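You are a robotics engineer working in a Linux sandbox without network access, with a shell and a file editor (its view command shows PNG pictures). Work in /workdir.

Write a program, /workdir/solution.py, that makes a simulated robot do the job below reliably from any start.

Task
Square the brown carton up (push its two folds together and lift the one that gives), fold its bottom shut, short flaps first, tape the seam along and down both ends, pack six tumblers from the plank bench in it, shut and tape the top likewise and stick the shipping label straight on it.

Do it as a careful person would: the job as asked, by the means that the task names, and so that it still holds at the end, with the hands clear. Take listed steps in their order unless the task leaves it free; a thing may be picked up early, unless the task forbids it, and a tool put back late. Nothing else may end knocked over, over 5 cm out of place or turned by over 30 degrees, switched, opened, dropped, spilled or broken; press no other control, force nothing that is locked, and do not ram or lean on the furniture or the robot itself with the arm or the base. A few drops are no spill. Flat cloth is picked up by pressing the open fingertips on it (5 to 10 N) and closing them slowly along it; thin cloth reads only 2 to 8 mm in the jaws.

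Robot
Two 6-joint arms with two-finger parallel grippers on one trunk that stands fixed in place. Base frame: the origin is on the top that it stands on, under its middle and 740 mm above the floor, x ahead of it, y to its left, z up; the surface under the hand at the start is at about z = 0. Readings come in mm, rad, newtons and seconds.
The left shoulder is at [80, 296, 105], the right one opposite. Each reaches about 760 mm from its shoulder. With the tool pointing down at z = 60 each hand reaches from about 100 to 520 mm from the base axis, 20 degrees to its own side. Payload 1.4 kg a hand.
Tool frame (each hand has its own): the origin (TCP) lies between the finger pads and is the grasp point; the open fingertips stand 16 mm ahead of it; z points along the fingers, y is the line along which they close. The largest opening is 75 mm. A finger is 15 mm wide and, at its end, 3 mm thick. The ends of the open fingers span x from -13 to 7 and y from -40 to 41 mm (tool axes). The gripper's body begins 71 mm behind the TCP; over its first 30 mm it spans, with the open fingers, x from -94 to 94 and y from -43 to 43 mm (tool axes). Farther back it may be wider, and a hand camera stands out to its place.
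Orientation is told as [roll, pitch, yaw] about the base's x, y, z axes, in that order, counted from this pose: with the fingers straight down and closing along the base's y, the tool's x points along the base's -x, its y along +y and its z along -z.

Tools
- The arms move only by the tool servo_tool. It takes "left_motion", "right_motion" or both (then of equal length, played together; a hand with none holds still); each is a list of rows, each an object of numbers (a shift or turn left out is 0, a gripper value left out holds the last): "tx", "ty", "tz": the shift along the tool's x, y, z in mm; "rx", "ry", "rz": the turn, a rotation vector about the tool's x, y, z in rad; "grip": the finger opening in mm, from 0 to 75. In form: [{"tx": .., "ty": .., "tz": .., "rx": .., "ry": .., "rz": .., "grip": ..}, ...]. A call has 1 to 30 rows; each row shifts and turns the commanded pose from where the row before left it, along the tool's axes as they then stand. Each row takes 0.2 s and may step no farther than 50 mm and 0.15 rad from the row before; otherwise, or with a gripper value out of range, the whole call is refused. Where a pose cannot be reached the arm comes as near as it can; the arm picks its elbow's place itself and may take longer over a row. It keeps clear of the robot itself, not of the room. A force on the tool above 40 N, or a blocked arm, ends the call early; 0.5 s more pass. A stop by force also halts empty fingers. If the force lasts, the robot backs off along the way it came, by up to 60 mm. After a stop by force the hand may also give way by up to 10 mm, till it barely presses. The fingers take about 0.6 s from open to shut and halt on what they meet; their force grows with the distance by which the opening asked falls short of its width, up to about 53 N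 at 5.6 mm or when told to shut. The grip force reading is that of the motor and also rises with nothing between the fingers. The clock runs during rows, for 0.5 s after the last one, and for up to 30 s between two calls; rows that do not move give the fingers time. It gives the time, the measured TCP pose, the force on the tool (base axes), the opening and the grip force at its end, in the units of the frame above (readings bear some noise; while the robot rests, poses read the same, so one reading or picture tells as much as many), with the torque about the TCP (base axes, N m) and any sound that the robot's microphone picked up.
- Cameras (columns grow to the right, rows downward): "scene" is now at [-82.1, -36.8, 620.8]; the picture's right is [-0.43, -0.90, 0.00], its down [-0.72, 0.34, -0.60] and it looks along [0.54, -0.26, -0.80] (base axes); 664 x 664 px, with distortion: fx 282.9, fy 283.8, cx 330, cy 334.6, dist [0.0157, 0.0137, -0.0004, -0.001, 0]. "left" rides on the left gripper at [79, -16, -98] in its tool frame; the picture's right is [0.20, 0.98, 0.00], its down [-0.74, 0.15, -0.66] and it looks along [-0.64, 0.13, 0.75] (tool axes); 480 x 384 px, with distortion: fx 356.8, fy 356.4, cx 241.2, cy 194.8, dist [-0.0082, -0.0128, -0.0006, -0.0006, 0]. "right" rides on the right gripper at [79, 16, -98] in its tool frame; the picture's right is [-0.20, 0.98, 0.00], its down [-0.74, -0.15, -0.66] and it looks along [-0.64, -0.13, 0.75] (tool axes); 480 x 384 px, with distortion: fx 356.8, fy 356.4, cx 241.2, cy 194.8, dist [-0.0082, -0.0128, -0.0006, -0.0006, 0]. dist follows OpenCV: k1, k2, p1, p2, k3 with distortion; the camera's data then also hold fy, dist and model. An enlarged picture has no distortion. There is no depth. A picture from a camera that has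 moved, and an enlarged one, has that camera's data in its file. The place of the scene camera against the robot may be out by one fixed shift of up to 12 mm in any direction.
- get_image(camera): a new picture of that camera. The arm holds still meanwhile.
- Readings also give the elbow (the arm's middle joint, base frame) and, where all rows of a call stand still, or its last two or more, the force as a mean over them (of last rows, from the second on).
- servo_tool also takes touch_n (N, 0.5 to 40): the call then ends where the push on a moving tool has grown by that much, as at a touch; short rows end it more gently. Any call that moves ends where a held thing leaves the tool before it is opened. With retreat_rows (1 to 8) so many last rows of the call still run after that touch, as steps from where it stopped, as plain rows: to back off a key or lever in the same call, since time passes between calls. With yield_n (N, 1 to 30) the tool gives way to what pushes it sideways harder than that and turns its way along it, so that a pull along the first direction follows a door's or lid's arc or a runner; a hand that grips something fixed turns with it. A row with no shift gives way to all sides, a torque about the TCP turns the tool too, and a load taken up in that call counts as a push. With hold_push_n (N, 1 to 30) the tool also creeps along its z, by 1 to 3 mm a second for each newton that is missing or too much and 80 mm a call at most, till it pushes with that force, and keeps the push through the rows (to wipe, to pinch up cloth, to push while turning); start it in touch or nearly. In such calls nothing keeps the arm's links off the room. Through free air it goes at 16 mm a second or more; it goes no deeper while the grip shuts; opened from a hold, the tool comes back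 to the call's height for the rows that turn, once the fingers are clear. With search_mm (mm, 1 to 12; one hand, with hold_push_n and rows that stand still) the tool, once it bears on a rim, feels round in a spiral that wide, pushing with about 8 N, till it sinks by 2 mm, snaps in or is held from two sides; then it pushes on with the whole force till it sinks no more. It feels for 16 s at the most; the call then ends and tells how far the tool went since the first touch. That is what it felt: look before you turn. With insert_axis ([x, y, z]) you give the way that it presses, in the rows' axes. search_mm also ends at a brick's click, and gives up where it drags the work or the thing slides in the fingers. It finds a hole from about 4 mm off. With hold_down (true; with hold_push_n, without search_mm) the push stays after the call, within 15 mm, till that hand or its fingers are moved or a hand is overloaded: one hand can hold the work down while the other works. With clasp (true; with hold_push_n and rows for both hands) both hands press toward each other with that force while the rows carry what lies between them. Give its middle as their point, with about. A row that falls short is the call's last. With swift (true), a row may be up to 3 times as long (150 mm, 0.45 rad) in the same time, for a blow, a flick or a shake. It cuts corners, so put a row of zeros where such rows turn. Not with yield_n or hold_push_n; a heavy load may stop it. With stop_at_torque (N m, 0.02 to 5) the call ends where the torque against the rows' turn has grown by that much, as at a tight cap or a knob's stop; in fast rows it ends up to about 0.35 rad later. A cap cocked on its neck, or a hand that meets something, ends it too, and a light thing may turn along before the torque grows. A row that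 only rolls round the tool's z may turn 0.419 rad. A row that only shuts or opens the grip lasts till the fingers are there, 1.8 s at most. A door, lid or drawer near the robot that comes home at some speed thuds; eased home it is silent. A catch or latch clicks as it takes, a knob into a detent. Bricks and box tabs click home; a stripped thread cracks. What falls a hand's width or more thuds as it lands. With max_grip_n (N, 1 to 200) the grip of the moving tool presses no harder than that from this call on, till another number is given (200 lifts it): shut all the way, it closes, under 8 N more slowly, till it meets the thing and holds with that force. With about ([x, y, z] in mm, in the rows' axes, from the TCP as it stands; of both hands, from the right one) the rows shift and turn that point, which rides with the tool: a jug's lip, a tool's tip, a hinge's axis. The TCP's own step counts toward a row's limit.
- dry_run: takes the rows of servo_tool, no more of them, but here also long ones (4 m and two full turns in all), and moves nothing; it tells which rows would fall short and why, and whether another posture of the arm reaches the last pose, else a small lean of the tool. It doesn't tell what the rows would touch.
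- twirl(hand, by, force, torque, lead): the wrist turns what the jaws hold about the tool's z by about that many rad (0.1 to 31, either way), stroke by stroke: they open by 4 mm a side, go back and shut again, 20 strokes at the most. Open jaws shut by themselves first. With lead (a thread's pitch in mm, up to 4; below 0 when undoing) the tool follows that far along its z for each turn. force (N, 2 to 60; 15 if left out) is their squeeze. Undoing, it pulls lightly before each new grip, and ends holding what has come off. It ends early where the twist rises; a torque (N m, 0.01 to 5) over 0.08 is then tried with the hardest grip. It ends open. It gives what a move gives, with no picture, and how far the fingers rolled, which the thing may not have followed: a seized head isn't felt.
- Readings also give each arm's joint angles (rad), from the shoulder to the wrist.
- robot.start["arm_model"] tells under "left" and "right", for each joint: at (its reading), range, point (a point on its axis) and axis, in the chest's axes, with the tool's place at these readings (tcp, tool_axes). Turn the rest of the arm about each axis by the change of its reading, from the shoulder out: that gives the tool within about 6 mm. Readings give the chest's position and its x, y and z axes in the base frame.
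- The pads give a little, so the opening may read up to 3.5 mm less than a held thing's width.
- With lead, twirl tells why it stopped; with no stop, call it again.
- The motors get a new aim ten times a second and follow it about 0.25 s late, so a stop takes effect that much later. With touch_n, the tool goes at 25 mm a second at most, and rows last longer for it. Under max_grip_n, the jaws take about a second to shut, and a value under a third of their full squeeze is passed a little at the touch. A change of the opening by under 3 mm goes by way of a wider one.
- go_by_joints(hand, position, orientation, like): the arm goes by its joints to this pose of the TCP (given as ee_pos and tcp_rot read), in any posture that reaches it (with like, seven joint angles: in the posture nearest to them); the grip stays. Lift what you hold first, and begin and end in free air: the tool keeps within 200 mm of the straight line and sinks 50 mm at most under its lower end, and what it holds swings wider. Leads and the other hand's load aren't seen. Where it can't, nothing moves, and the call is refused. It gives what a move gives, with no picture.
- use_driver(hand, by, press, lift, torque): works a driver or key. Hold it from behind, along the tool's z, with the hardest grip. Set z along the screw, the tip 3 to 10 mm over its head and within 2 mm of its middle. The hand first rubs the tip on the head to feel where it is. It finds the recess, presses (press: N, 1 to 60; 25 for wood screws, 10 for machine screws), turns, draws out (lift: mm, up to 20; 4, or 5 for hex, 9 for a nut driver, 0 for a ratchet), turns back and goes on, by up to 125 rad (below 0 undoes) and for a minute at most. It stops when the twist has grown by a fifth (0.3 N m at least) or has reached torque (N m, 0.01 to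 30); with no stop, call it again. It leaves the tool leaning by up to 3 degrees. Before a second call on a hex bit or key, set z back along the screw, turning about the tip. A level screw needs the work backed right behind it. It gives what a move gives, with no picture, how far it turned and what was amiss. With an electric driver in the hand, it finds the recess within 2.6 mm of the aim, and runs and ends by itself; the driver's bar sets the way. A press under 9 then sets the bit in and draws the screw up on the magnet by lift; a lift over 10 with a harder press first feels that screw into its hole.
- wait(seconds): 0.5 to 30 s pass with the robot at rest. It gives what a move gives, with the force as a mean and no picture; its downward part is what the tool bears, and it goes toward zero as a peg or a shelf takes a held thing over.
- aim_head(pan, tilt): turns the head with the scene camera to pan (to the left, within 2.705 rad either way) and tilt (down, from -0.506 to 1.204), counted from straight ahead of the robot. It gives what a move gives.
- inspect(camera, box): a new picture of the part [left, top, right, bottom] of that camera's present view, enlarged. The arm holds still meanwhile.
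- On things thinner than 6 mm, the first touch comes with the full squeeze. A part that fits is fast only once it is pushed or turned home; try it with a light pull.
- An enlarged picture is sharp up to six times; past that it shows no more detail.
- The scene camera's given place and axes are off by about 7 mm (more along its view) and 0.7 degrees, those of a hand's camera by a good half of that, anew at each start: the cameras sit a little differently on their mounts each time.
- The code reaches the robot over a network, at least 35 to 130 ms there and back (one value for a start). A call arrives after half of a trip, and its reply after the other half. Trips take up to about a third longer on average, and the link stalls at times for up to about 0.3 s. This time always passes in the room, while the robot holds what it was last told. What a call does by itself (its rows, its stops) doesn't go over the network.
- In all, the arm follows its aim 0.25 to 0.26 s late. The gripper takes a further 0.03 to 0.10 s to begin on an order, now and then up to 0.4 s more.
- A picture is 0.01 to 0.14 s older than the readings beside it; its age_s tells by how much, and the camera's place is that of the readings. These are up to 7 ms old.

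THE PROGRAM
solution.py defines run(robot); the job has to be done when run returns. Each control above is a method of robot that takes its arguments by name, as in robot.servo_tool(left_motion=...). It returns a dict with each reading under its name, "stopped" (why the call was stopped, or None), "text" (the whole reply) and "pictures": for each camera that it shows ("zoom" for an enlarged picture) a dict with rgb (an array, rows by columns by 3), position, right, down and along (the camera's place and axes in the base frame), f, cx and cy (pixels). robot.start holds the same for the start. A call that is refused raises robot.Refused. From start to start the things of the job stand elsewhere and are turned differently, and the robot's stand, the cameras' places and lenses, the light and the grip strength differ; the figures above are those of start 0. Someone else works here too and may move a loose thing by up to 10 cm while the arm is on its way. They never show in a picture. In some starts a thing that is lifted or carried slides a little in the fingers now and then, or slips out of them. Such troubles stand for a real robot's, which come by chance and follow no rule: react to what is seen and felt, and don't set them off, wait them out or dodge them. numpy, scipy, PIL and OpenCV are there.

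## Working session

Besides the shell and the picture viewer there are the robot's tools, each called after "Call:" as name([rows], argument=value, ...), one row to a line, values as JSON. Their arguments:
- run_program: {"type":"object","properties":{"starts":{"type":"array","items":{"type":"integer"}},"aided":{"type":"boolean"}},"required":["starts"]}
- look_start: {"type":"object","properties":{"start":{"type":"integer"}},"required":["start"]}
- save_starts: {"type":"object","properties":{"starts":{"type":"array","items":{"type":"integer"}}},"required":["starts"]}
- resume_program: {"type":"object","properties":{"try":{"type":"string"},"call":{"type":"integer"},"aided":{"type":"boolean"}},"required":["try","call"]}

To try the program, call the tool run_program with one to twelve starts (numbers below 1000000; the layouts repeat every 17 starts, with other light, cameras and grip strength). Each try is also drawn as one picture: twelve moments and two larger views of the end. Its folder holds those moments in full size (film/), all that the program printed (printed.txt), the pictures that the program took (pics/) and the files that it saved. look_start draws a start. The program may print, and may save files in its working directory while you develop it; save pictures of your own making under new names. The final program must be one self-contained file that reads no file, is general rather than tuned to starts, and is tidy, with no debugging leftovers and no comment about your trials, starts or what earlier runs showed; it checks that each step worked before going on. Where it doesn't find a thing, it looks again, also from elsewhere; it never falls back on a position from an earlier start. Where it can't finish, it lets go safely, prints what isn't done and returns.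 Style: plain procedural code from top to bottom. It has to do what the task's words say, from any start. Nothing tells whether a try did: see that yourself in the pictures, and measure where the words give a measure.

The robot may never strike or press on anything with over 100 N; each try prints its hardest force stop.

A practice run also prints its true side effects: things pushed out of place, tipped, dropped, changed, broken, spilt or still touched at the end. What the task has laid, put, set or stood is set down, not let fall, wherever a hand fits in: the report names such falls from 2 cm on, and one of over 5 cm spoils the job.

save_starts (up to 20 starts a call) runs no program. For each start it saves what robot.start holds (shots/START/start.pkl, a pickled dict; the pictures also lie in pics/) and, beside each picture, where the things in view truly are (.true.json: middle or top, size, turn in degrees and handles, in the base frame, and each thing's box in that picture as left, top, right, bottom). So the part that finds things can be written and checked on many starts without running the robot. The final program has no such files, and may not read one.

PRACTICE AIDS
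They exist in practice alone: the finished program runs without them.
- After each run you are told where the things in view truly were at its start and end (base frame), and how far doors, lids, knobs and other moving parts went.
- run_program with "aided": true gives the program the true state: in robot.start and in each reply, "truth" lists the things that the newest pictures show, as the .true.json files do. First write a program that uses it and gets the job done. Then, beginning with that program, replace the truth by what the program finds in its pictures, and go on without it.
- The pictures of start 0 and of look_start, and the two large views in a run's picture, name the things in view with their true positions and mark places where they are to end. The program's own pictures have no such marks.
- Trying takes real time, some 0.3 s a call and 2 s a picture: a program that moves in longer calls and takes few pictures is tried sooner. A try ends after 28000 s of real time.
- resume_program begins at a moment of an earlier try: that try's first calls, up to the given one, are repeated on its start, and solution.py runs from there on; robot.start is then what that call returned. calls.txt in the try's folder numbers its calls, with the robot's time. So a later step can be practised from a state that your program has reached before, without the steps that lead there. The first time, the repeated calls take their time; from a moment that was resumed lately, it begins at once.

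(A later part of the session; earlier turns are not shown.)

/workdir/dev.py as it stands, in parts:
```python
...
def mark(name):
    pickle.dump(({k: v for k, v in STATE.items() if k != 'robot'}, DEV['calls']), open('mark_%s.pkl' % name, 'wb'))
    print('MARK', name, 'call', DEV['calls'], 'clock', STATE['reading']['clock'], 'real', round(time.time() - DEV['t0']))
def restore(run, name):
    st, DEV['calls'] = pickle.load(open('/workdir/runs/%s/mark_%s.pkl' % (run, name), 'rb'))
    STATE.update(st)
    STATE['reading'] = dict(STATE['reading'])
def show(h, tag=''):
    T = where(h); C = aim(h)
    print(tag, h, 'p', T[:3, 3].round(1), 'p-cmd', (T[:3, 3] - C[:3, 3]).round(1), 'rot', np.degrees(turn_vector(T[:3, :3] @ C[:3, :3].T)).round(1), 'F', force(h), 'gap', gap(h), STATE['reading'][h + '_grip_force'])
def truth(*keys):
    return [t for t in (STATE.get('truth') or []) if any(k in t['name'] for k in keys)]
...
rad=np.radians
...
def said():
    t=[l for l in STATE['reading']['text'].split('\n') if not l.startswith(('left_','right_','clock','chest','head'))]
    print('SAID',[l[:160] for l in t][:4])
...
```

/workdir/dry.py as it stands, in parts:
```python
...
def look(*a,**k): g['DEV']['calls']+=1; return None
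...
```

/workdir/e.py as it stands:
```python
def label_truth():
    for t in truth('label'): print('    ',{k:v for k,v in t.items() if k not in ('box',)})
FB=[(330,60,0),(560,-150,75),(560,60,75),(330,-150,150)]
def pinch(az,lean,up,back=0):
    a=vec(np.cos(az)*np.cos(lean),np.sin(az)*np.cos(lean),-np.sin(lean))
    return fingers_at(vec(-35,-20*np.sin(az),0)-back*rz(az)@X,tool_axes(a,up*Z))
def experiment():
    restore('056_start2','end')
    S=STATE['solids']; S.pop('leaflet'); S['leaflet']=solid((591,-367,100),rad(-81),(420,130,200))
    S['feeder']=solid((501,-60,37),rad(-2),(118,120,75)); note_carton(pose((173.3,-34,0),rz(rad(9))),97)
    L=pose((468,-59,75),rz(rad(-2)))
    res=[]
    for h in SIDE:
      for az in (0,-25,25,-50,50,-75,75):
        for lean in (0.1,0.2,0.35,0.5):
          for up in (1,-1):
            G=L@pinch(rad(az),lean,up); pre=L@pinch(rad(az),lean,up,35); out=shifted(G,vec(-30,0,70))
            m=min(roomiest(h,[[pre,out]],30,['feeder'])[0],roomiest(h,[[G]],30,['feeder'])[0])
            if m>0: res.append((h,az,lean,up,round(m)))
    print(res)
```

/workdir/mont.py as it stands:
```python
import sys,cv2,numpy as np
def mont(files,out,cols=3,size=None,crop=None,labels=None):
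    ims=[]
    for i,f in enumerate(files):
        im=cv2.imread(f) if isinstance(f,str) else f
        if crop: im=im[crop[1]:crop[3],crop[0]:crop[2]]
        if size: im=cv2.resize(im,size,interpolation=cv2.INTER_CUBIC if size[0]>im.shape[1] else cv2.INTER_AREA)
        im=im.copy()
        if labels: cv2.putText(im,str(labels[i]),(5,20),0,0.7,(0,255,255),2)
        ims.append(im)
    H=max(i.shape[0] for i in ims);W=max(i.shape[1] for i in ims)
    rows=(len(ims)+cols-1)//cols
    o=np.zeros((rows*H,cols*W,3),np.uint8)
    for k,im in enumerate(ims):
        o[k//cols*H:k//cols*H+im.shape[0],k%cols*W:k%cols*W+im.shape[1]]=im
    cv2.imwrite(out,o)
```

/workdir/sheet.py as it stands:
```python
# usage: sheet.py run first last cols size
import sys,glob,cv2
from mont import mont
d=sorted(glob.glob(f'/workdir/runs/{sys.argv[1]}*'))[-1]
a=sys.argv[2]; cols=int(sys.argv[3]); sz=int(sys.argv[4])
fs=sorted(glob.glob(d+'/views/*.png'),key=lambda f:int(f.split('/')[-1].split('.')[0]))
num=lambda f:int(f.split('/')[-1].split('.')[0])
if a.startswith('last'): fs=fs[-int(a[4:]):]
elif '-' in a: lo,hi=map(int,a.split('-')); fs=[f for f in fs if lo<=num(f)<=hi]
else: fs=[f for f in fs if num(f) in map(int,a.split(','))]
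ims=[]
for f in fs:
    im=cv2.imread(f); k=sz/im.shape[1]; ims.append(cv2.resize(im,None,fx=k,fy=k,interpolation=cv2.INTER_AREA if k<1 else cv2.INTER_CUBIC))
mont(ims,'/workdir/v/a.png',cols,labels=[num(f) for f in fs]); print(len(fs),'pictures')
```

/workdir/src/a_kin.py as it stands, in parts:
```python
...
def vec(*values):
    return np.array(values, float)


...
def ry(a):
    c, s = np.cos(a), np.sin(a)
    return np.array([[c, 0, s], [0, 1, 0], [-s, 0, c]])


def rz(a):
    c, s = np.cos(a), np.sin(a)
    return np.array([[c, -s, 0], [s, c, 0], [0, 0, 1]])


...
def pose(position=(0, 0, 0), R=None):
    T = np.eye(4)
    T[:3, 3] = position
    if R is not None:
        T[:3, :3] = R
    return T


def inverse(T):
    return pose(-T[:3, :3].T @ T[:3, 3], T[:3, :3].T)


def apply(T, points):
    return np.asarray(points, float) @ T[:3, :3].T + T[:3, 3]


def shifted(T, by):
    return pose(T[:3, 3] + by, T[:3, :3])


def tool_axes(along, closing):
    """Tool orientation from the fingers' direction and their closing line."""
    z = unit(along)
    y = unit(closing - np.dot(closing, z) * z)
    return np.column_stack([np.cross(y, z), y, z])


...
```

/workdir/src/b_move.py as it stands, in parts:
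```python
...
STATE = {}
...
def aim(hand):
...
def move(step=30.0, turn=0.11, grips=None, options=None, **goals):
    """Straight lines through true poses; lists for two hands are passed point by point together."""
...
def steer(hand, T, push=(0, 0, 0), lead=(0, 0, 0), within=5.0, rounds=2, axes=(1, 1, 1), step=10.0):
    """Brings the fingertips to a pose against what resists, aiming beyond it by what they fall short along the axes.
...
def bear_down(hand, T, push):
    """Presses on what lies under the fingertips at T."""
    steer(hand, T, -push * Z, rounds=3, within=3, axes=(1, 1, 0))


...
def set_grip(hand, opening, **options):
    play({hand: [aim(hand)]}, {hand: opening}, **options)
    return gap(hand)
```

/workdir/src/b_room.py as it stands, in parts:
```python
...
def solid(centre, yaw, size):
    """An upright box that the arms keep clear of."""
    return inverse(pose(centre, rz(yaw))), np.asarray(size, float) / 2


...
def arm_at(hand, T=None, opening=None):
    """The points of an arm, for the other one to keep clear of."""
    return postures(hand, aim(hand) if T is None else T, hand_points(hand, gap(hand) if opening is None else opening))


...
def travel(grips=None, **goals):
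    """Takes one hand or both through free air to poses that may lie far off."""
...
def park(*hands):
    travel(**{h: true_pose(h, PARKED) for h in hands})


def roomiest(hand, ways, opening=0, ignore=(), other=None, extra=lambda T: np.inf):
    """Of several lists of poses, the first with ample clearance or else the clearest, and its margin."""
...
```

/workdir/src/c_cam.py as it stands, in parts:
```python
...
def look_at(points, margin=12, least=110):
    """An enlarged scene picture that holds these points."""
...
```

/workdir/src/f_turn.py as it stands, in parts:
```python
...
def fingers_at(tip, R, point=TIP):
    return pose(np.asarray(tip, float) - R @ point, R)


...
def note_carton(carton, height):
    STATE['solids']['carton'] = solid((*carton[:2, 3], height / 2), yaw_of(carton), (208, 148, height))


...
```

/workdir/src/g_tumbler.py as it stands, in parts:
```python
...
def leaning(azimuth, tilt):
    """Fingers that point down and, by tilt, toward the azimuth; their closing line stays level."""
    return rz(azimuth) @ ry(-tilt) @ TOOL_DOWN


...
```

```bash
cd /workdir; python3 - <<'E'
s=open('e.py').read()
s=s[:s.index('    res=[]')]+'''    h='right'; az=rad(25); lean=0.4
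    G=L@pinch(az,lean,1); pre=L@pinch(az,lean,1,35)
    travel({h:30},**{h:shifted(pre,50*Z)}); move(step=15,**{h:pre}); steer(h,pre,within=2); look(h)
    steer(h,G,within=2); show(h); look(h); look_at(FB); label_truth()
    set_grip(h,0,max_grip_n=200); show(h); look(h); look_at(FB); label_truth(); mark('pinched')
    for d in ((-8,0,8),(-10,0,25),(-5,0,50),(-10,0,75),(-30,0,100)):
        move(step=6,**{h:shifted(G,d)}); show(h); said(); look(h); look_at(FB); label_truth()
'''
open('e.py','w').write(s)
E
./b
```

```text
     {'name': 'shipping label', 'centre': [468.0, -59.0, 75.0], 'size': [76.0, 100.0, 0.0], 'yaw': -92.0, 'tilt': 0, 'foot_top_z': [74.0, 76.0]}
     {'name': 'shipping label', 'centre': [468.0, -59.0, 75.0], 'size': [76.0, 100.0, 0.0], 'yaw': -92.0, 'tilt': 0, 'foot_top_z': [74.0, 76.0]}
MARK pinched call 589 clock 1091.7 real 0
     {'name': 'shipping label', 'centre': [468.0, -59.0, 75.0], 'size': [76.0, 100.0, 0.0], 'yaw': -92.0, 'tilt': 0, 'foot_top_z': [74.0, 76.0]}
     {'name': 'shipping label', 'centre': [468.0, -59.0, 75.0], 'size': [76.0, 100.0, 0.0], 'yaw': -92.0, 'tilt': 0, 'foot_top_z': [74.0, 76.0]}
     {'name': 'shipping label', 'centre': [468.0, -59.0, 75.0], 'size': [76.0, 100.0, 0.0], 'yaw': -92.0, 'tilt': 0, 'foot_top_z': [74.0, 76.0]}
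     {'name': 'shipping label', 'centre': [468.0, -59.0, 75.0], 'size': [76.0, 100.0, 0.0], 'yaw': -92.0, 'tilt': 0, 'foot_top_z': [74.0, 76.0]}
     {'name': 'shipping label', 'centre': [468.0, -59.0, 75.0], 'size': [76.0, 100.0, 0.0], 'yaw': -92.0, 'tilt': 0, 'foot_top_z': [74.0, 76.0]}
MARK end call 604 clock 1099.4 real 0
```

Call:
resume_program(try="056_start2", call=579, aided=true)

```text
start 2: the program ran to its end; ended at 1102 s after 27 calls; force stops 0; side effects: order label is still touched; picture: runs/057_start2/film.png
truly, at the start (base frame, mm): tumbler middle [269.0, 6.0, 29.0], turned -106.0 degrees; brown carton inside top [144.0, -153.0, 74.0], turned -86.0 degrees; tumbler middle [337.0, 95.0, 29.0], turned -98.0 degrees; tumbler middle [184.0, 84.0, 29.0], turned -82.0 degrees; tumbler middle [309.0, 208.0, 29.0], turned -109.0 degrees; tumbler middle [212.0, 179.0, 29.0], turned -66.0 degrees; tumbler middle [186.0, 9.0, 29.0], turned -96.0 degrees; shipping label middle [384.0, -43.0, 75.0], turned -92.0 degrees; brown carton back top flap middle [275.0, -283.0, 11.0], turned to 0.0 degrees (shut 90.0, open 0.0); carton leaflet middle [591.0, -367.0, 133.0], turned -81.0 degrees; brown carton back wall middle [194.0, -289.0, 11.0], turned to 178.0 degrees (shut 90.0, open 0.0); brown carton front top flap middle [264.0, -143.0, 2.0], turned to 0.0 degrees (shut 90.0, open 0.0); brown carton left top flap middle [258.0, -114.0, 8.0], turned to 0.0 degrees (shut 90.0, open 0.0); label feeder middle [417.0, -45.0, 38.0], turned -92.0 degrees; red tape gun middle [173.0, -487.0, 29.0], turned 15.0 degrees; brown carton left wall middle [181.0, -120.0, 8.0], turned to 2.0 degrees (shut 90.0, open 0.0)
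truly, at the end (base frame, mm): brown carton middle [162.0, 37.0, 47.0], turned 9.0 degrees; tumbler middle [403.0, 362.0, 29.0], turned -66.0 degrees; shipping label middle [436.0, -59.0, 156.0], turned -89.0 degrees; label feeder middle [500.0, -60.0, 38.0], turned -92.0 degrees; brown carton right wall middle [274.0, -19.0, 49.0], turned to 89.7 degrees (shut 90.0, open 0.0); brown carton right top flap middle [239.0, -24.0, 90.0], turned to 89.7 degrees (shut 90.0, open 0.0); brown carton back top flap middle [179.0, -69.0, 95.0], turned to 89.9 degrees (shut 90.0, open 0.0); brown carton back wall middle [184.0, -105.0, 50.0], turned to 90.3 degrees (shut 90.0, open 0.0); brown carton front top flap middle [168.0, 2.0, 94.0], turned to 89.5 degrees (shut 90.0, open 0.0); brown carton left top flap middle [108.0, -44.0, 90.0], turned to 89.7 degrees (shut 90.0, open 0.0); brown carton left wall middle [73.0, -50.0, 49.0], turned to 89.7 degrees (shut 90.0, open 0.0); carton leaflet middle [625.0, -375.0, 133.0], turned -88.0 degrees
truly, parts that move: brown carton back top flap turns from 90 (shut) to 0 (open) degrees: 0 at the start, 0 to 89.9 on the way, 89.9 at the end; brown carton back wall turns from 90 (shut) to 0 (open) degrees: 178 at the start, 90.3 to 178 on the way, 90.3 at the end; brown carton front top flap turns from 90 (shut) to 0 (open) degrees: 0 at the start, 0 to 89.5 on the way, 89.5 at the end; brown carton left top flap turns from 90 (shut) to 0 (open) degrees: 0 at the start, 0 to 89.7 on the way, 89.7 at the end; brown carton left wall turns from 90 (shut) to 0 (open) degrees: 2 at the start, 2 to 89.7 on the way, 89.7 at the end; brown carton right top flap turns from 90 (shut) to 0 (open) degrees: 89.7 at the start, 89.7 to 89.7 on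 the way, 89.7 at the end; brown carton right wall turns from 90 (shut) to 0 (open) degrees: 89.7 at the start, 89.7 to 89.7 on the way, 89.7 at the end
 118.0, 75.0], 'yaw': -92.0, 'tilt': 0, 'foot_top_z': [0.0, 75.0]}
MARK pinched call 591 clock 1093.5 real 37
 right p [419.2 -73.7  91.5] p-cmd [6.9 1.  2.2] rot [ 0.4 -0.1  0. ] F [ 2.2  1.2 -2.2] gap 0.3 57.2
SAID ["right joints allow a turn about the tool's z of: [0.349, -3.665]"]
     {'name': 'shipping label', 'centre': [465.0, -59.0, 87.0], 'size': [76.0, 100.0, 0.0], 'yaw': -89.0, 'tilt': 11, 'foot_top_z': [75.0, 99.0]}
     {'name': 'label feeder', 'centre': [500.0, -60.0, 38.0], 'size': [120.0, 118.0, 75.0], 'yaw': -92.0, 'tilt': 0, 'foot_top_z': [0.0, 75.0]}
 right p [415.  -73.8 104.7] p-cmd [ 4.7  1.  -1.5] rot [-0.   0.4  0.2] F [-0.1 -1.  -5.7] gap 0.3 56.7
SAID ["right joints allow a turn about the tool's z of: [0.349, -3.665]"]
     {'name': 'shipping label', 'centre': [459.0, -59.0, 94.0], 'size': [76.0, 100.0, 0.0], 'yaw': -89.0, 'tilt': 20, 'foot_top_z': [75.0, 113.0]}
     {'name': 'label feeder', 'centre': [500.0, -60.0, 38.0], 'size': [120.0, 118.0, 75.0], 'yaw': -92.0, 'tilt': 0, 'foot_top_z': [0.0, 75.0]}
 right p [419.3 -73.4 130.5] p-cmd [ 4.   1.3 -0.7] rot [-0.1  0.2  0.2] F [-0.6  0.7 -2.8] gap 0.3 57.2
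SAID ["right joints allow a turn about the tool's z of: [0.349, -3.665]"]
     {'name': 'shipping label', 'centre': [459.0, -58.0, 108.0], 'size': [76.0, 100.0, 0.0], 'yaw': -89.0, 'tilt': 32, 'foot_top_z': [79.0, 138.0]}
     {'name': 'label feeder', 'centre': [500.0, -60.0, 38.0], 'size': [120.0, 118.0, 75.0], 'yaw': -92.0, 'tilt': 0, 'foot_top_z': [0.0, 75.0]}
 right p [415.5 -74.7 155. ] p-cmd [ 5.2  0.1 -1.3] rot [-0.3  0.3  0.2] F [ 2.5  1.8 -1.3] gap 0.3 57.1
SAID ["right joints allow a turn about the tool's z of: [0.349, -3.665]"]
     {'name': 'shipping label', 'centre': [456.0, -60.0, 132.0], 'size': [76.0, 100.0, 0.0], 'yaw': -89.0, 'tilt': 32, 'foot_top_z': [102.0, 162.0]}
     {'name': 'label feeder', 'centre': [500.0, -60.0, 38.0], 'size': [120.0, 118.0, 75.0], 'yaw': -92.0, 'tilt': 0, 'foot_top_z': [0.0, 75.0]}
 right p [394.5 -73.8 178.5] p-cmd [ 4.1  1.  -2.7] rot [-0.3  0.1  0.4] F [ 1.6 -0.2 -0.8] gap 0.3 56.8
SAID ["right joints allow a turn about the tool's z of: [0.349, -3.665]"]
     {'name': 'shipping label', 'centre': [436.0, -59.0, 156.0], 'size': [76.0, 100.0, 0.0], 'yaw': -89.0, 'tilt': 32, 'foot_top_z': [126.0, 185.0]}
     {'name': 'label feeder', 'centre': [500.0, -60.0, 38.0], 'size': [120.0, 118.0, 75.0], 'yaw': -92.0, 'tilt': 0, 'foot_top_z': [0.0, 75.0]}
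MARK end call 606 clock 1102.0 real 57
```

```bash
cd /workdir; python3 sheet.py 057 last16 4 400; head -12 runs/057_start2/printed.txt | cut -c1-200
```

```text
15 pictures
      short [-5. -2. -2.]      short [-1.  0.  2.]      short [-4. -2. -2.]      short [-2. -1.  1.] right p [422.3 -74.2  80.2] p-cmd [5.8 2.6 1.2] rot [-0.1 -0.2  0.2] F [0.9 0.3 0.5] gap 29.5 0.1
     {'name': 'shipping label', 'centre': [468.0, -59.0, 75.0], 'size': [76.0, 100.0, 0.0], 'yaw': -92.0, 'tilt': 0, 'foot_top_z': [74.0, 76.0]}
     {'name': 'label feeder', 'centre': [501.0, -60.0, 38.0], 'size': [120.0, 118.0, 75.0], 'yaw': -92.0, 'tilt': 0, 'foot_top_z': [0.0, 75.0]}
 right p [423.1 -74.4  84.4] p-cmd [6.6 2.4 5.3] rot [ 0.5 -0.5  0.1] F [-0.7 -0.2  0. ] gap 0.5 56.7
     {'name': 'shipping label', 'centre': [469.0, -59.0, 84.0], 'size': [76.0, 100.0, 0.0], 'yaw': -92.0, 'tilt': 2, 'foot_top_z': [75.0, 93.0]}
     {'name': 'label feeder', 'centre': [500.0, -60.0, 38.0], 'size': [120.0, 118.0, 75.0], 'yaw': -92.0, 'tilt': 0, 'foot_top_z': [0.0, 75.0]}
MARK pinched call 591 clock 1093.5 real 37
 right p [419.2 -73.7  91.5] p-cmd [6.9 1.  2.2] rot [ 0.4 -0.1  0. ] F [ 2.2  1.2 -2.2] gap 0.3 57.2
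SAID ["right joints allow a turn about the tool's z of: [0.349, -3.665]"]
     {'name': 'shipping label', 'centre': [465.0, -59.0, 87.0], 'size': [76.0, 100.0, 0.0], 'yaw': -89.0, 'tilt': 11, 'foot_top_z': [75.0, 99.0]}
     {'name': 'label feeder', 'centre': [500.0, -60.0, 38.0], 'size': [120.0, 118.0, 75.0], 'yaw': -92.0, 'tilt': 0, 'foot_top_z': [0.0, 75.0]}
 right p [415.  -73.8 104.7] p-cmd [ 4.7  1.  -1.5] rot [-0.   0.4  0.2] F [-0.1 -1.  -5.7] gap 0.3 56.7
```

View /workdir/v/a.png

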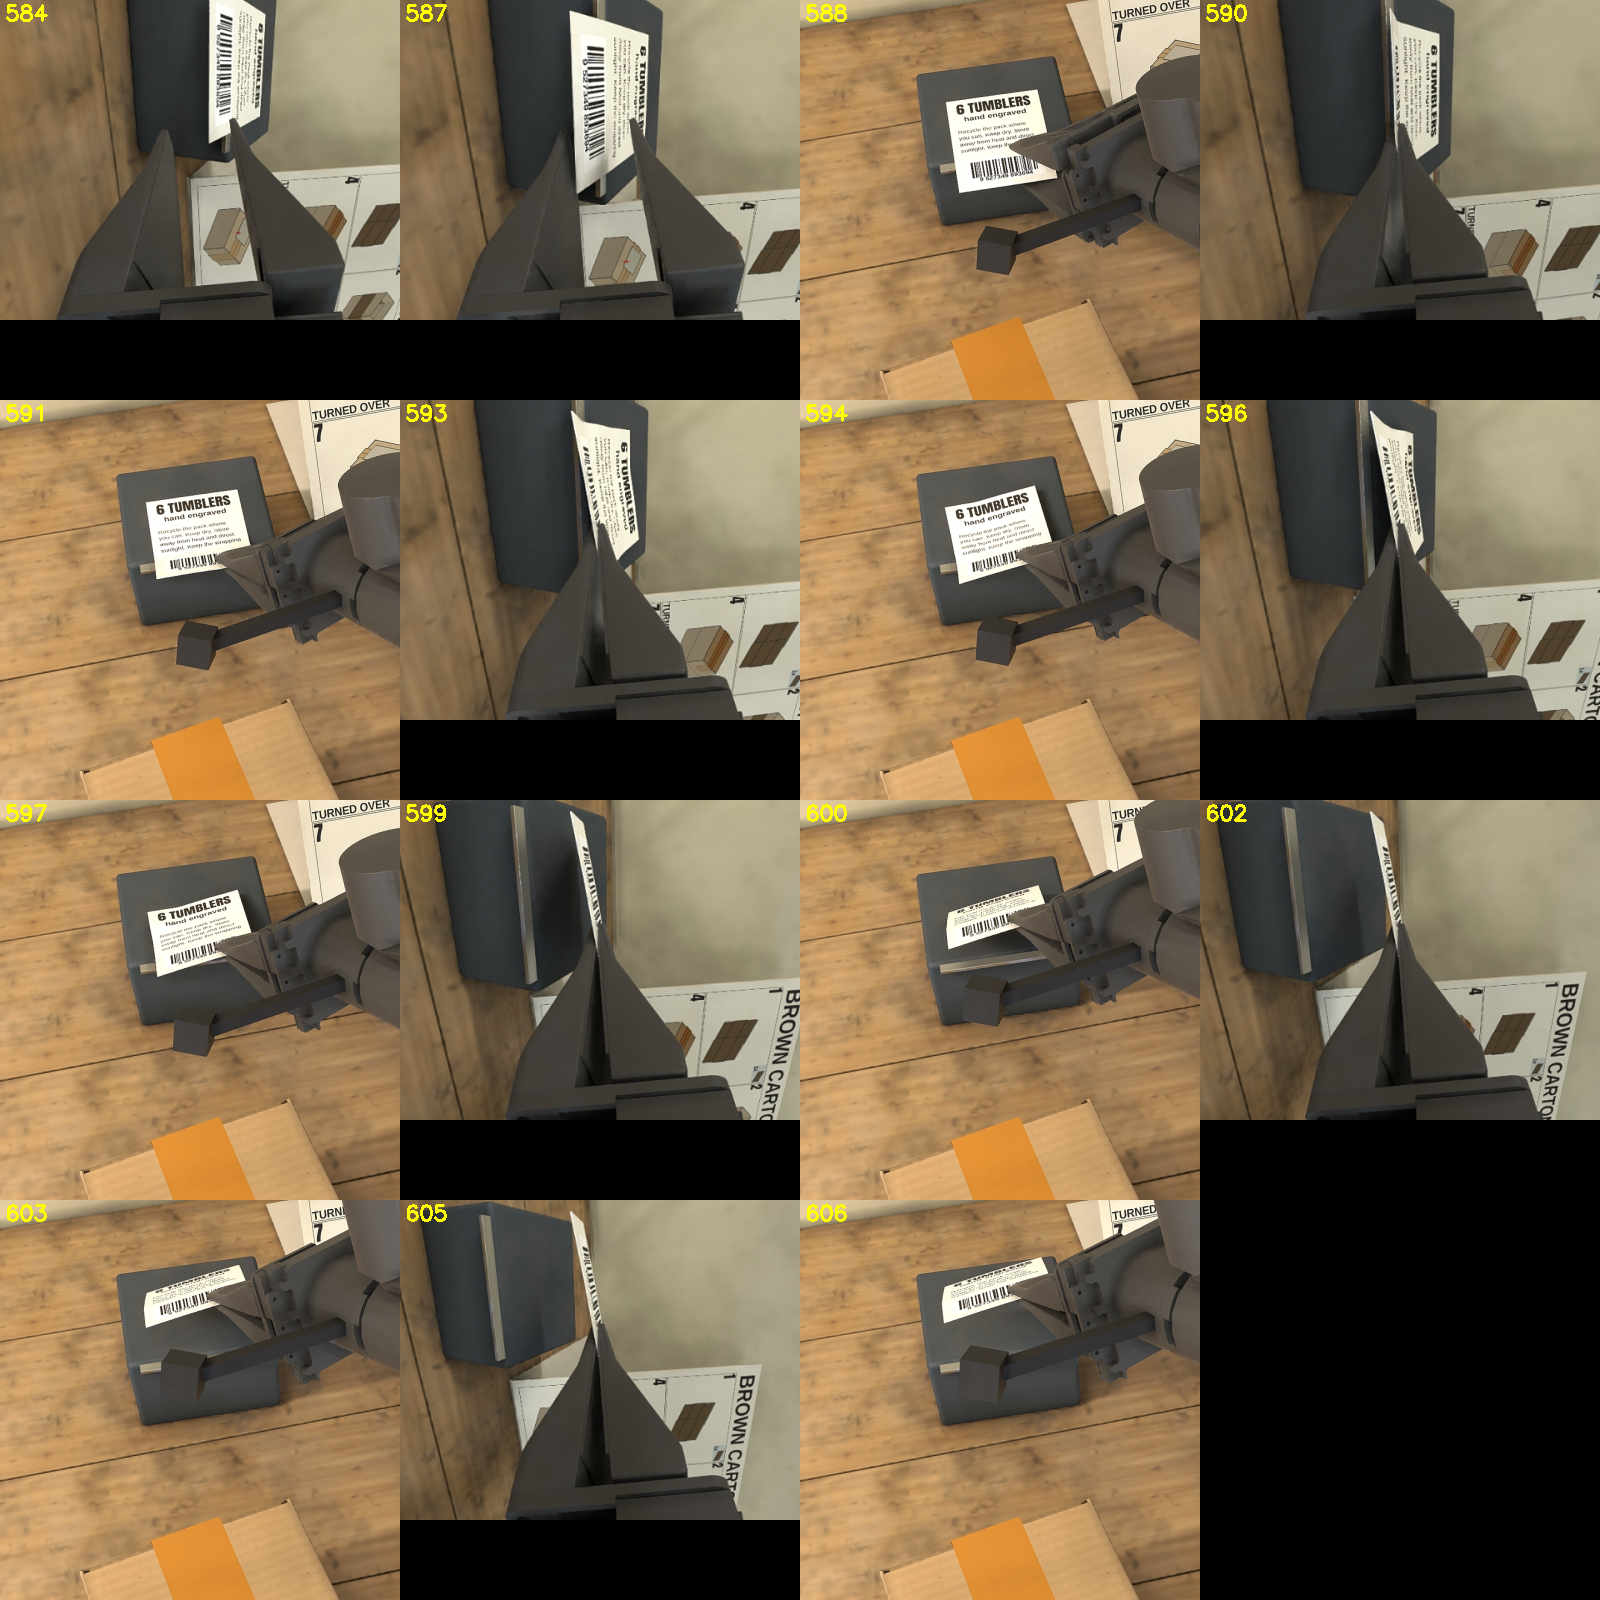

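```bash
cd /workdir
cat > e.py <<'E'
def pinch(az,lean,up,back=0):
    a=vec(np.cos(az)*np.cos(lean),np.sin(az)*np.cos(lean),-np.sin(lean))
    return fingers_at(vec(-35,-20*np.sin(az),0)-back*rz(az)@X,tool_axes(a,up*Z))
def lay(Lc,az,up,beta,x,z):
    G=pinch(az,0,up)
    return Lc@pose((x,0,z),ry(beta))@pose((35,0,0))@G
def experiment():
    restore('057_start2','end')
    for c in ((173.3,-34,9),(200,-40,10),(240,-40,10),(240,-60,30),(260,-100,30),(280,-60,0)):
      C=pose((*c[:2],0),rz(rad(c[2]))); note_carton(C,97); STATE['solids'].pop('feeder',None); STATE['solids'].pop('leaflet',None)
      print(c)
      for h,az,up in (('right',25,1),('right',0,1),('right',0,-1),('right',-25,-1),('right',50,1),('right',-75,1),('left',0,-1),('left',-25,-1),('left',-50,-1),('left',-75,-1)):
        ok=[]
        for flip in (0,1):
          for y in (30,-30):
            Lc=C@pose((0,y,97),rz(flip*np.pi))
            bs=[b for b in np.arange(0.2,1.9,0.1) if roomiest(h,[[lay(Lc,rad(az),up,b,-30,20),lay(Lc,rad(az),up,b,50-85*np.cos(b),85*np.sin(b)+10)]],20,['carton'])[0]>5]
            if bs: ok.append('f%d y%d %.1f-%.1f'%(flip,y,bs[0],bs[-1]))
        print('  ',h,az,up,ok)
E
./b
```

```text
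(173.3, -34, 9)
   right 25 1 []
   right 0 1 []
   right 0 -1 ['f0 y30 1.2-1.2', 'f0 y-30 1.2-1.3']
   right -25 -1 []
   right 50 1 ['f0 y-30 1.0-1.8']
   right -75 1 ['f1 y30 0.2-1.8', 'f1 y-30 0.7-1.7']
   left 0 -1 []
   left -25 -1 []
   left -50 -1 []
   left -75 -1 []
(200, -40, 10)
   right 25 1 ['f0 y-30 1.6-1.7']
   right 0 1 []
   right 0 -1 ['f0 y30 1.1-1.2', 'f0 y-30 1.0-1.3']
   right -25 -1 ['f1 y-30 1.4-1.4']
   right 50 1 ['f0 y30 0.6-0.8', 'f0 y-30 0.8-1.8']
   right -75 1 ['f1 y30 0.2-1.8', 'f1 y-30 1.0-1.8']
   left 0 -1 []
   left -25 -1 []
   left -50 -1 []
   left -75 -1 []
(240, -40, 10)
   right 25 1 ['f0 y30 0.3-0.4', 'f0 y-30 0.5-1.6']
   right 0 1 ['f1 y-30 1.8-1.8']
   right 0 -1 ['f0 y30 0.9-1.2', 'f0 y-30 0.7-1.3']
   right -25 -1 ['f1 y-30 1.5-1.7']
   right 50 1 ['f0 y30 0.5-1.8', 'f0 y-30 0.5-1.8']
   right -75 1 ['f1 y30 0.4-1.8', 'f1 y-30 1.2-1.8']
   left 0 -1 []
   left -25 -1 []
   left -50 -1 []
   left -75 -1 ['f0 y-30 0.4-0.4']
(240, -60, 30)
   right 25 1 ['f0 y30 0.4-1.5', 'f0 y-30 0.3-1.5']
   right 0 1 ['f0 y30 0.3-1.4', 'f0 y-30 0.4-1.4', 'f1 y30 1.8-1.8', 'f1 y-30 1.8-1.8']
   right 0 -1 ['f0 y30 0.8-1.3', 'f0 y-30 0.2-1.4', 'f1 y-30 1.8-1.8']
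   right -25 -1 ['f0 y-30 0.7-1.2', 'f1 y30 1.6-1.8', 'f1 y-30 1.7-1.8']
   right 50 1 ['f0 y30 0.2-1.6', 'f0 y-30 0.2-1.4']
   right -75 1 []
   left 0 -1 []
   left -25 -1 []
   left -50 -1 []
   left -75 -1 ['f0 y-30 0.4-0.4']
(260, -100, 30)
   right 25 1 ['f0 y30 0.4-1.5', 'f0 y-30 0.2-1.4']
   right 0 1 ['f0 y30 0.4-1.4', 'f0 y-30 0.5-1.4', 'f1 y30 1.8-1.8', 'f1 y-30 1.8-1.8']
   right 0 -1 ['f0 y30 0.2-1.4', 'f0 y-30 0.3-1.4', 'f1 y30 1.8-1.8', 'f1 y-30 1.8-1.8']
   right -25 -1 ['f0 y30 0.9-1.1', 'f0 y-30 0.3-1.3', 'f1 y30 1.7-1.8']
   right 50 1 ['f0 y30 0.2-1.5', 'f0 y-30 0.3-1.2']
   right -75 1 []
   left 0 -1 []
   left -25 -1 []
   left -50 -1 []
   left -75 -1 ['f0 y-30 0.2-0.4']
(280, -60, 0)
   right 25 1 ['f0 y30 0.3-0.4', 'f0 y-30 0.5-1.7']
   right 0 1 []
   right 0 -1 ['f0 y30 0.2-1.2', 'f0 y-30 0.2-1.3']
   right -25 -1 ['f1 y-30 1.4-1.5']
   right 50 1 ['f0 y30 0.5-0.9', 'f0 y-30 0.5-1.8']
   right -75 1 ['f1 y30 0.2-1.8', 'f1 y-30 0.9-1.8']
   left 0 -1 []
   left -25 -1 ['f0 y30 0.2-0.2', 'f0 y-30 0.2-0.2']
   left -50 -1 ['f0 y30 0.3-0.5', 'f0 y-30 0.2-0.5']
   left -75 -1 ['f0 y30 0.3-0.6', 'f0 y-30 0.2-0.5']
MARK end call 606 clock 1102.0 real 8
```

View /workdir/runs/057_start2/film.png

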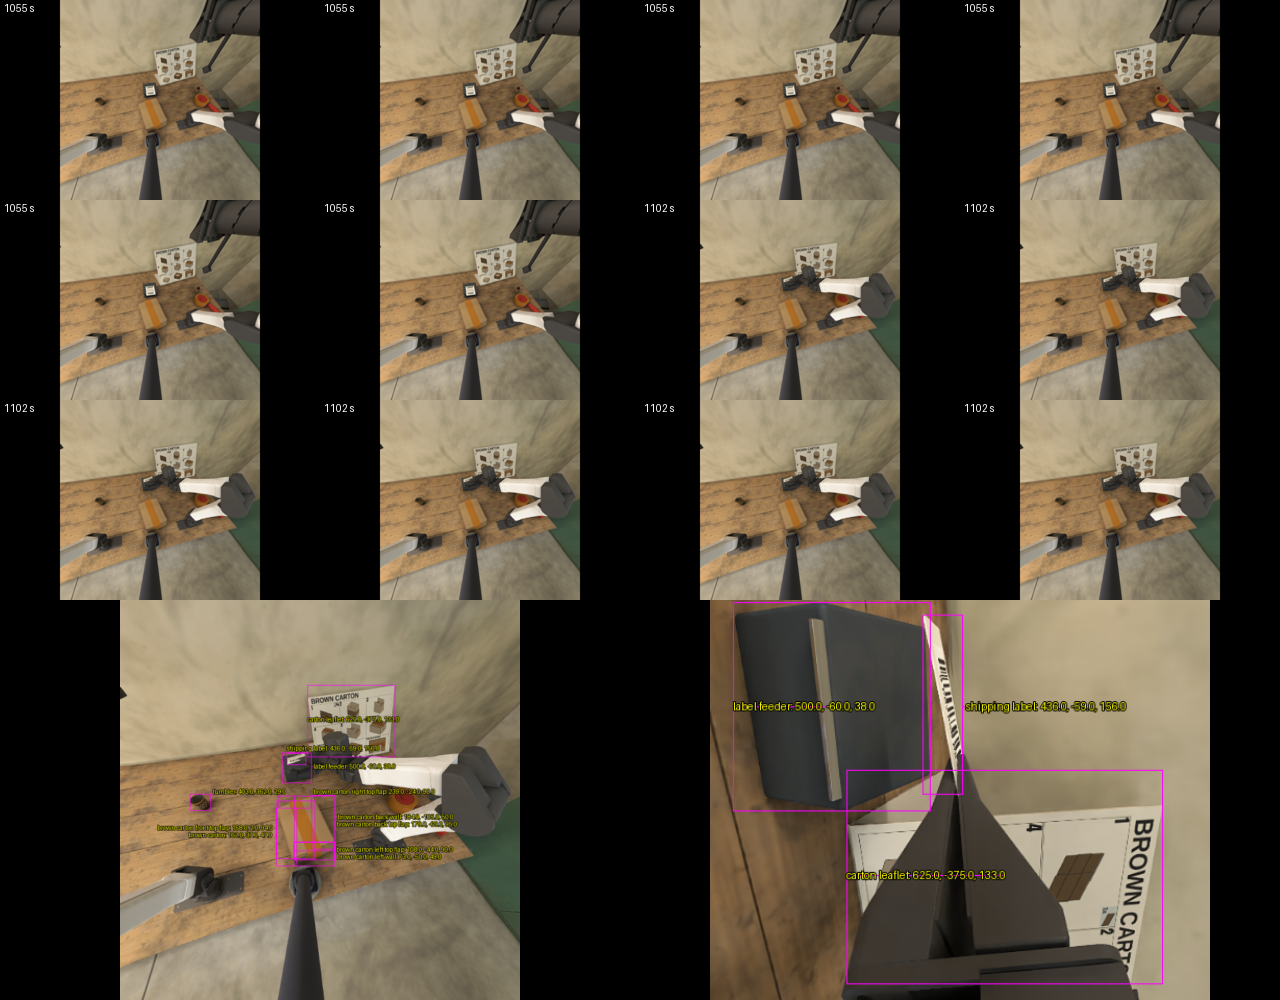

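```bash
cd /workdir; cat > e.py <<'E'
def label_truth():
    for t in truth('shipping label'): print('    ',t['centre'],t['yaw'],t['tilt'],t['foot_top_z'])
def pinch(az,lean,up,back=0):
    a=vec(np.cos(az)*np.cos(lean),np.sin(az)*np.cos(lean),-np.sin(lean))
    return fingers_at(vec(-35,-20*np.sin(az),0)-back*rz(az)@X,tool_axes(a,up*Z))
def lay(Lc,az,up,beta,x,z):
    return Lc@pose((x,0,z),ry(beta))@pose((35,0,0))@pinch(az,0,up)
TB=[(90,40,97),(290,-120,97),(290,40,97),(90,-120,170)]
def see(): look_at(TB); label_truth()
def experiment():
    restore('057_start2','end')
    S=STATE['solids']; S['leaflet']=solid((625,-375,100),rad(-88),(420,130,200))
    az,up,h=rad(25),1,'right'
    Lc=pose((195,-30,97),rz(rad(40))); b=1.0
    P=lambda x,z,b=b: lay(Lc,az,up,b,x,z)
    STATE['held'][h]=apply(inverse(pinch(az,0,up)),[(x,y,z) for x,z in ((50,-20),(0,-5)) for y in (-38,38)])
    x0,z0=50-85*np.cos(b+0.08),85*np.sin(b+0.08)
    travel(right=P(x0,z0+40)); lead=steer(h,P(x0,z0+10),within=2); see(); look(h)
    for x,z in ((x0,z0-2),(x0-10,z0-14),(x0-24,z0-32),(-28,22)):
        lead=steer(h,P(x,z),lead=lead,within=2,step=5); see()
    look(h); mark('laid')
    m,w=roomiest('left',([fingers_at(apply(Lc,(30,0,z)),leaning(a,t)@rz(r)) for z in (0,50)] for t in (0.5,0.7,0.3) for a in rad([-50,-70,-30,-90]) for r in (0,0.7,-0.7)),30,['carton'],arm_at('right'))
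    print(m)
    travel({'left':30},left=w[1]); bear_down('left',w[0],8); see()
    set_grip(h,16); see(); look(h)
    T=aim(h); move(step=5,right=T@pose((0,0,-20))); see(); look(h)
    move(step=8,right=T@pose((0,0,-50))); see(); look(h)
    move(left=w[1]); park('left','right'); see()
E
./b
```

```text
     [436.0, -59.0, 156.0] -89.0 32 [126.0, 185.0]
     [436.0, -59.0, 156.0] -89.0 32 [126.0, 185.0]
     [436.0, -59.0, 156.0] -89.0 32 [126.0, 185.0]
     [436.0, -59.0, 156.0] -89.0 32 [126.0, 185.0]
     [436.0, -59.0, 156.0] -89.0 32 [126.0, 185.0]
MARK laid call 619 clock 1112.6000000000001 real 0
11.913936539147052
     [436.0, -59.0, 156.0] -89.0 32 [126.0, 185.0]
     [436.0, -59.0, 156.0] -89.0 32 [126.0, 185.0]
     [436.0, -59.0, 156.0] -89.0 32 [126.0, 185.0]
     [436.0, -59.0, 156.0] -89.0 32 [126.0, 185.0]
   tight way right 13 [-22, 59]
     [436.0, -59.0, 156.0] -89.0 32 [126.0, 185.0]
MARK end call 636 clock 1130.5000000000005 real 1
```

Call:
resume_program(try="057_start2", call=606, aided=true)

```text
start 2: the program ran to its end; ended at 1134 s after 32 calls; force stops 1, the hardest at 40 N; side effects: none; picture: runs/058_start2/film.png
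truly, at the start (base frame, mm): tumbler middle [269.0, 6.0, 29.0], turned -106.0 degrees; brown carton inside top [144.0, -153.0, 74.0], turned -86.0 degrees; tumbler middle [337.0, 95.0, 29.0], turned -98.0 degrees; tumbler middle [184.0, 84.0, 29.0], turned -82.0 degrees; tumbler middle [309.0, 208.0, 29.0], turned -109.0 degrees; tumbler middle [212.0, 179.0, 29.0], turned -66.0 degrees; tumbler middle [186.0, 9.0, 29.0], turned -96.0 degrees; shipping label middle [384.0, -43.0, 75.0], turned -92.0 degrees; brown carton back top flap middle [275.0, -283.0, 11.0], turned to 0.0 degrees (shut 90.0, open 0.0); carton leaflet middle [591.0, -367.0, 133.0], turned -81.0 degrees; brown carton back wall middle [194.0, -289.0, 11.0], turned to 178.0 degrees (shut 90.0, open 0.0); brown carton front top flap middle [264.0, -143.0, 2.0], turned to 0.0 degrees (shut 90.0, open 0.0); brown carton left top flap middle [258.0, -114.0, 8.0], turned to 0.0 degrees (shut 90.0, open 0.0); label feeder middle [417.0, -45.0, 38.0], turned -92.0 degrees; red tape gun middle [173.0, -487.0, 29.0], turned 15.0 degrees; brown carton left wall middle [181.0, -120.0, 8.0], turned to 2.0 degrees (shut 90.0, open 0.0)
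truly, at the end (base frame, mm): brown carton middle [167.0, 32.0, 47.0], turned 7.0 degrees; tumbler middle [403.0, 362.0, 29.0], turned -66.0 degrees; shipping label middle [197.0, -38.0, 96.0], turned -51.0 degrees; brown carton back top flap middle [180.0, -75.0, 95.0], turned to 89.7 degrees (shut 90.0, open 0.0)
truly, parts that move: brown carton back top flap turns from 90 (shut) to 0 (open) degrees: 0 at the start, 0 to 89.9 on the way, 89.7 at the end; brown carton back wall turns from 90 (shut) to 0 (open) degrees: 178 at the start, 90.3 to 178 on the way, 90.3 at the end; brown carton front top flap turns from 90 (shut) to 0 (open) degrees: 0 at the start, 0 to 89.5 on the way, 89.5 at the end; brown carton left top flap turns from 90 (shut) to 0 (open) degrees: 0 at the start, 0 to 89.7 on the way, 89.6 at the end; brown carton left wall turns from 90 (shut) to 0 (open) degrees: 2 at the start, 2 to 89.7 on the way, 89.7 at the end; brown carton right top flap turns from 90 (shut) to 0 (open) degrees: 89.7 at the start, 89.7 to 89.7 on the way, 89.7 at the end; brown carton right wall turns from 90 (shut) to 0 (open) degrees: 89.7 at the start, 89.7 to 89.7 on the way, 89.7 at the end; brown carton front bottom flap turns from 90 (shut) to 0 (open) degrees: 89.1 at the start, 89.1 to 89.2 on the way, 89.2 at the end
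      short [-6. -1. -1.]      short [-0.  0. -0.]     [216.0, -15.0, 153.0] -49.0 63 [108.0, 197.0]
      short [-0.  1. -0.]     [215.0, -15.0, 141.0] -49.0 62 [97.0, 185.0]
      short [-0. -0.  0.]     [214.0, -15.0, 134.0] -49.0 50 [96.0, 172.0]
      short [-0.  0.  0.]     [208.0, -20.0, 125.0] -49.0 34 [96.0, 154.0]
      short [-1. -1. -1.]     [201.0, -26.0, 115.0] -49.0 14 [96.0, 134.0]
MARK laid call 620 clock 1113.7 real 36
13.963742502821471
      short [ 12. -16.  -0.]   STOP ['stopped in row 2 (left hand): the force on the tool passed its limit at 40 N (the readings are from after the stop); the commanded pose is now the mea']
      short [  9. -10.  -0.]      short [ 1. -1. -0.]     [202.0, -29.0, 113.0] -49.0 9 [96.0, 131.0]
     [203.0, -35.0, 113.0] -51.0 9 [96.0, 129.0]
     [202.0, -35.0, 112.0] -51.0 3 [96.0, 128.0]
     [198.0, -40.0, 99.0] -51.0 3 [96.0, 101.0]
   tight way right 13 [-23, 59]
     [197.0, -38.0, 96.0] -51.0 1 [95.0, 98.0]
MARK end call 638 clock 1134.0 real 67
```

```bash
cd /workdir; ./o; python3 sheet.py 058 last16 4 400
```

```text
/workdir/runs/058_start2
 ~[-6. -1. -1.] ~[-0.  0. -0.]     [216.0, -15.0, 153.0] -49.0 63 [108.0, 197.0]
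 ~[-0.  1. -0.]     [215.0, -15.0, 141.0] -49.0 62 [97.0, 185.0]
 ~[-0. -0.  0.]     [214.0, -15.0, 134.0] -49.0 50 [96.0, 172.0]
 ~[-0.  0.  0.]     [208.0, -20.0, 125.0] -49.0 34 [96.0, 154.0]
 ~[-1. -1. -1.]     [201.0, -26.0, 115.0] -49.0 14 [96.0, 134.0]
MARK laid call 620 clock 1113.7 real 36
13.963742502821471
 ~[ 12. -16.  -0.]   STOP ['stopped in row 2 (left hand): the force on the tool passed its limit at 40 N (the readings are from after the stop); the commanded pose is now the mea']
 ~[  9. -10.  -0.] ~[ 1. -1. -0.]     [202.0, -29.0, 113.0] -49.0 9 [96.0, 131.0]
     [203.0, -35.0, 113.0] -51.0 9 [96.0, 129.0]
     [202.0, -35.0, 112.0] -51.0 3 [96.0, 128.0]
     [198.0, -40.0, 99.0] -51.0 3 [96.0, 101.0]
   tight way right 13 [-23, 59]
     [197.0, -38.0, 96.0] -51.0 1 [95.0, 98.0]
MARK end call 638 clock 1134.0 real 67
15 pictures
```

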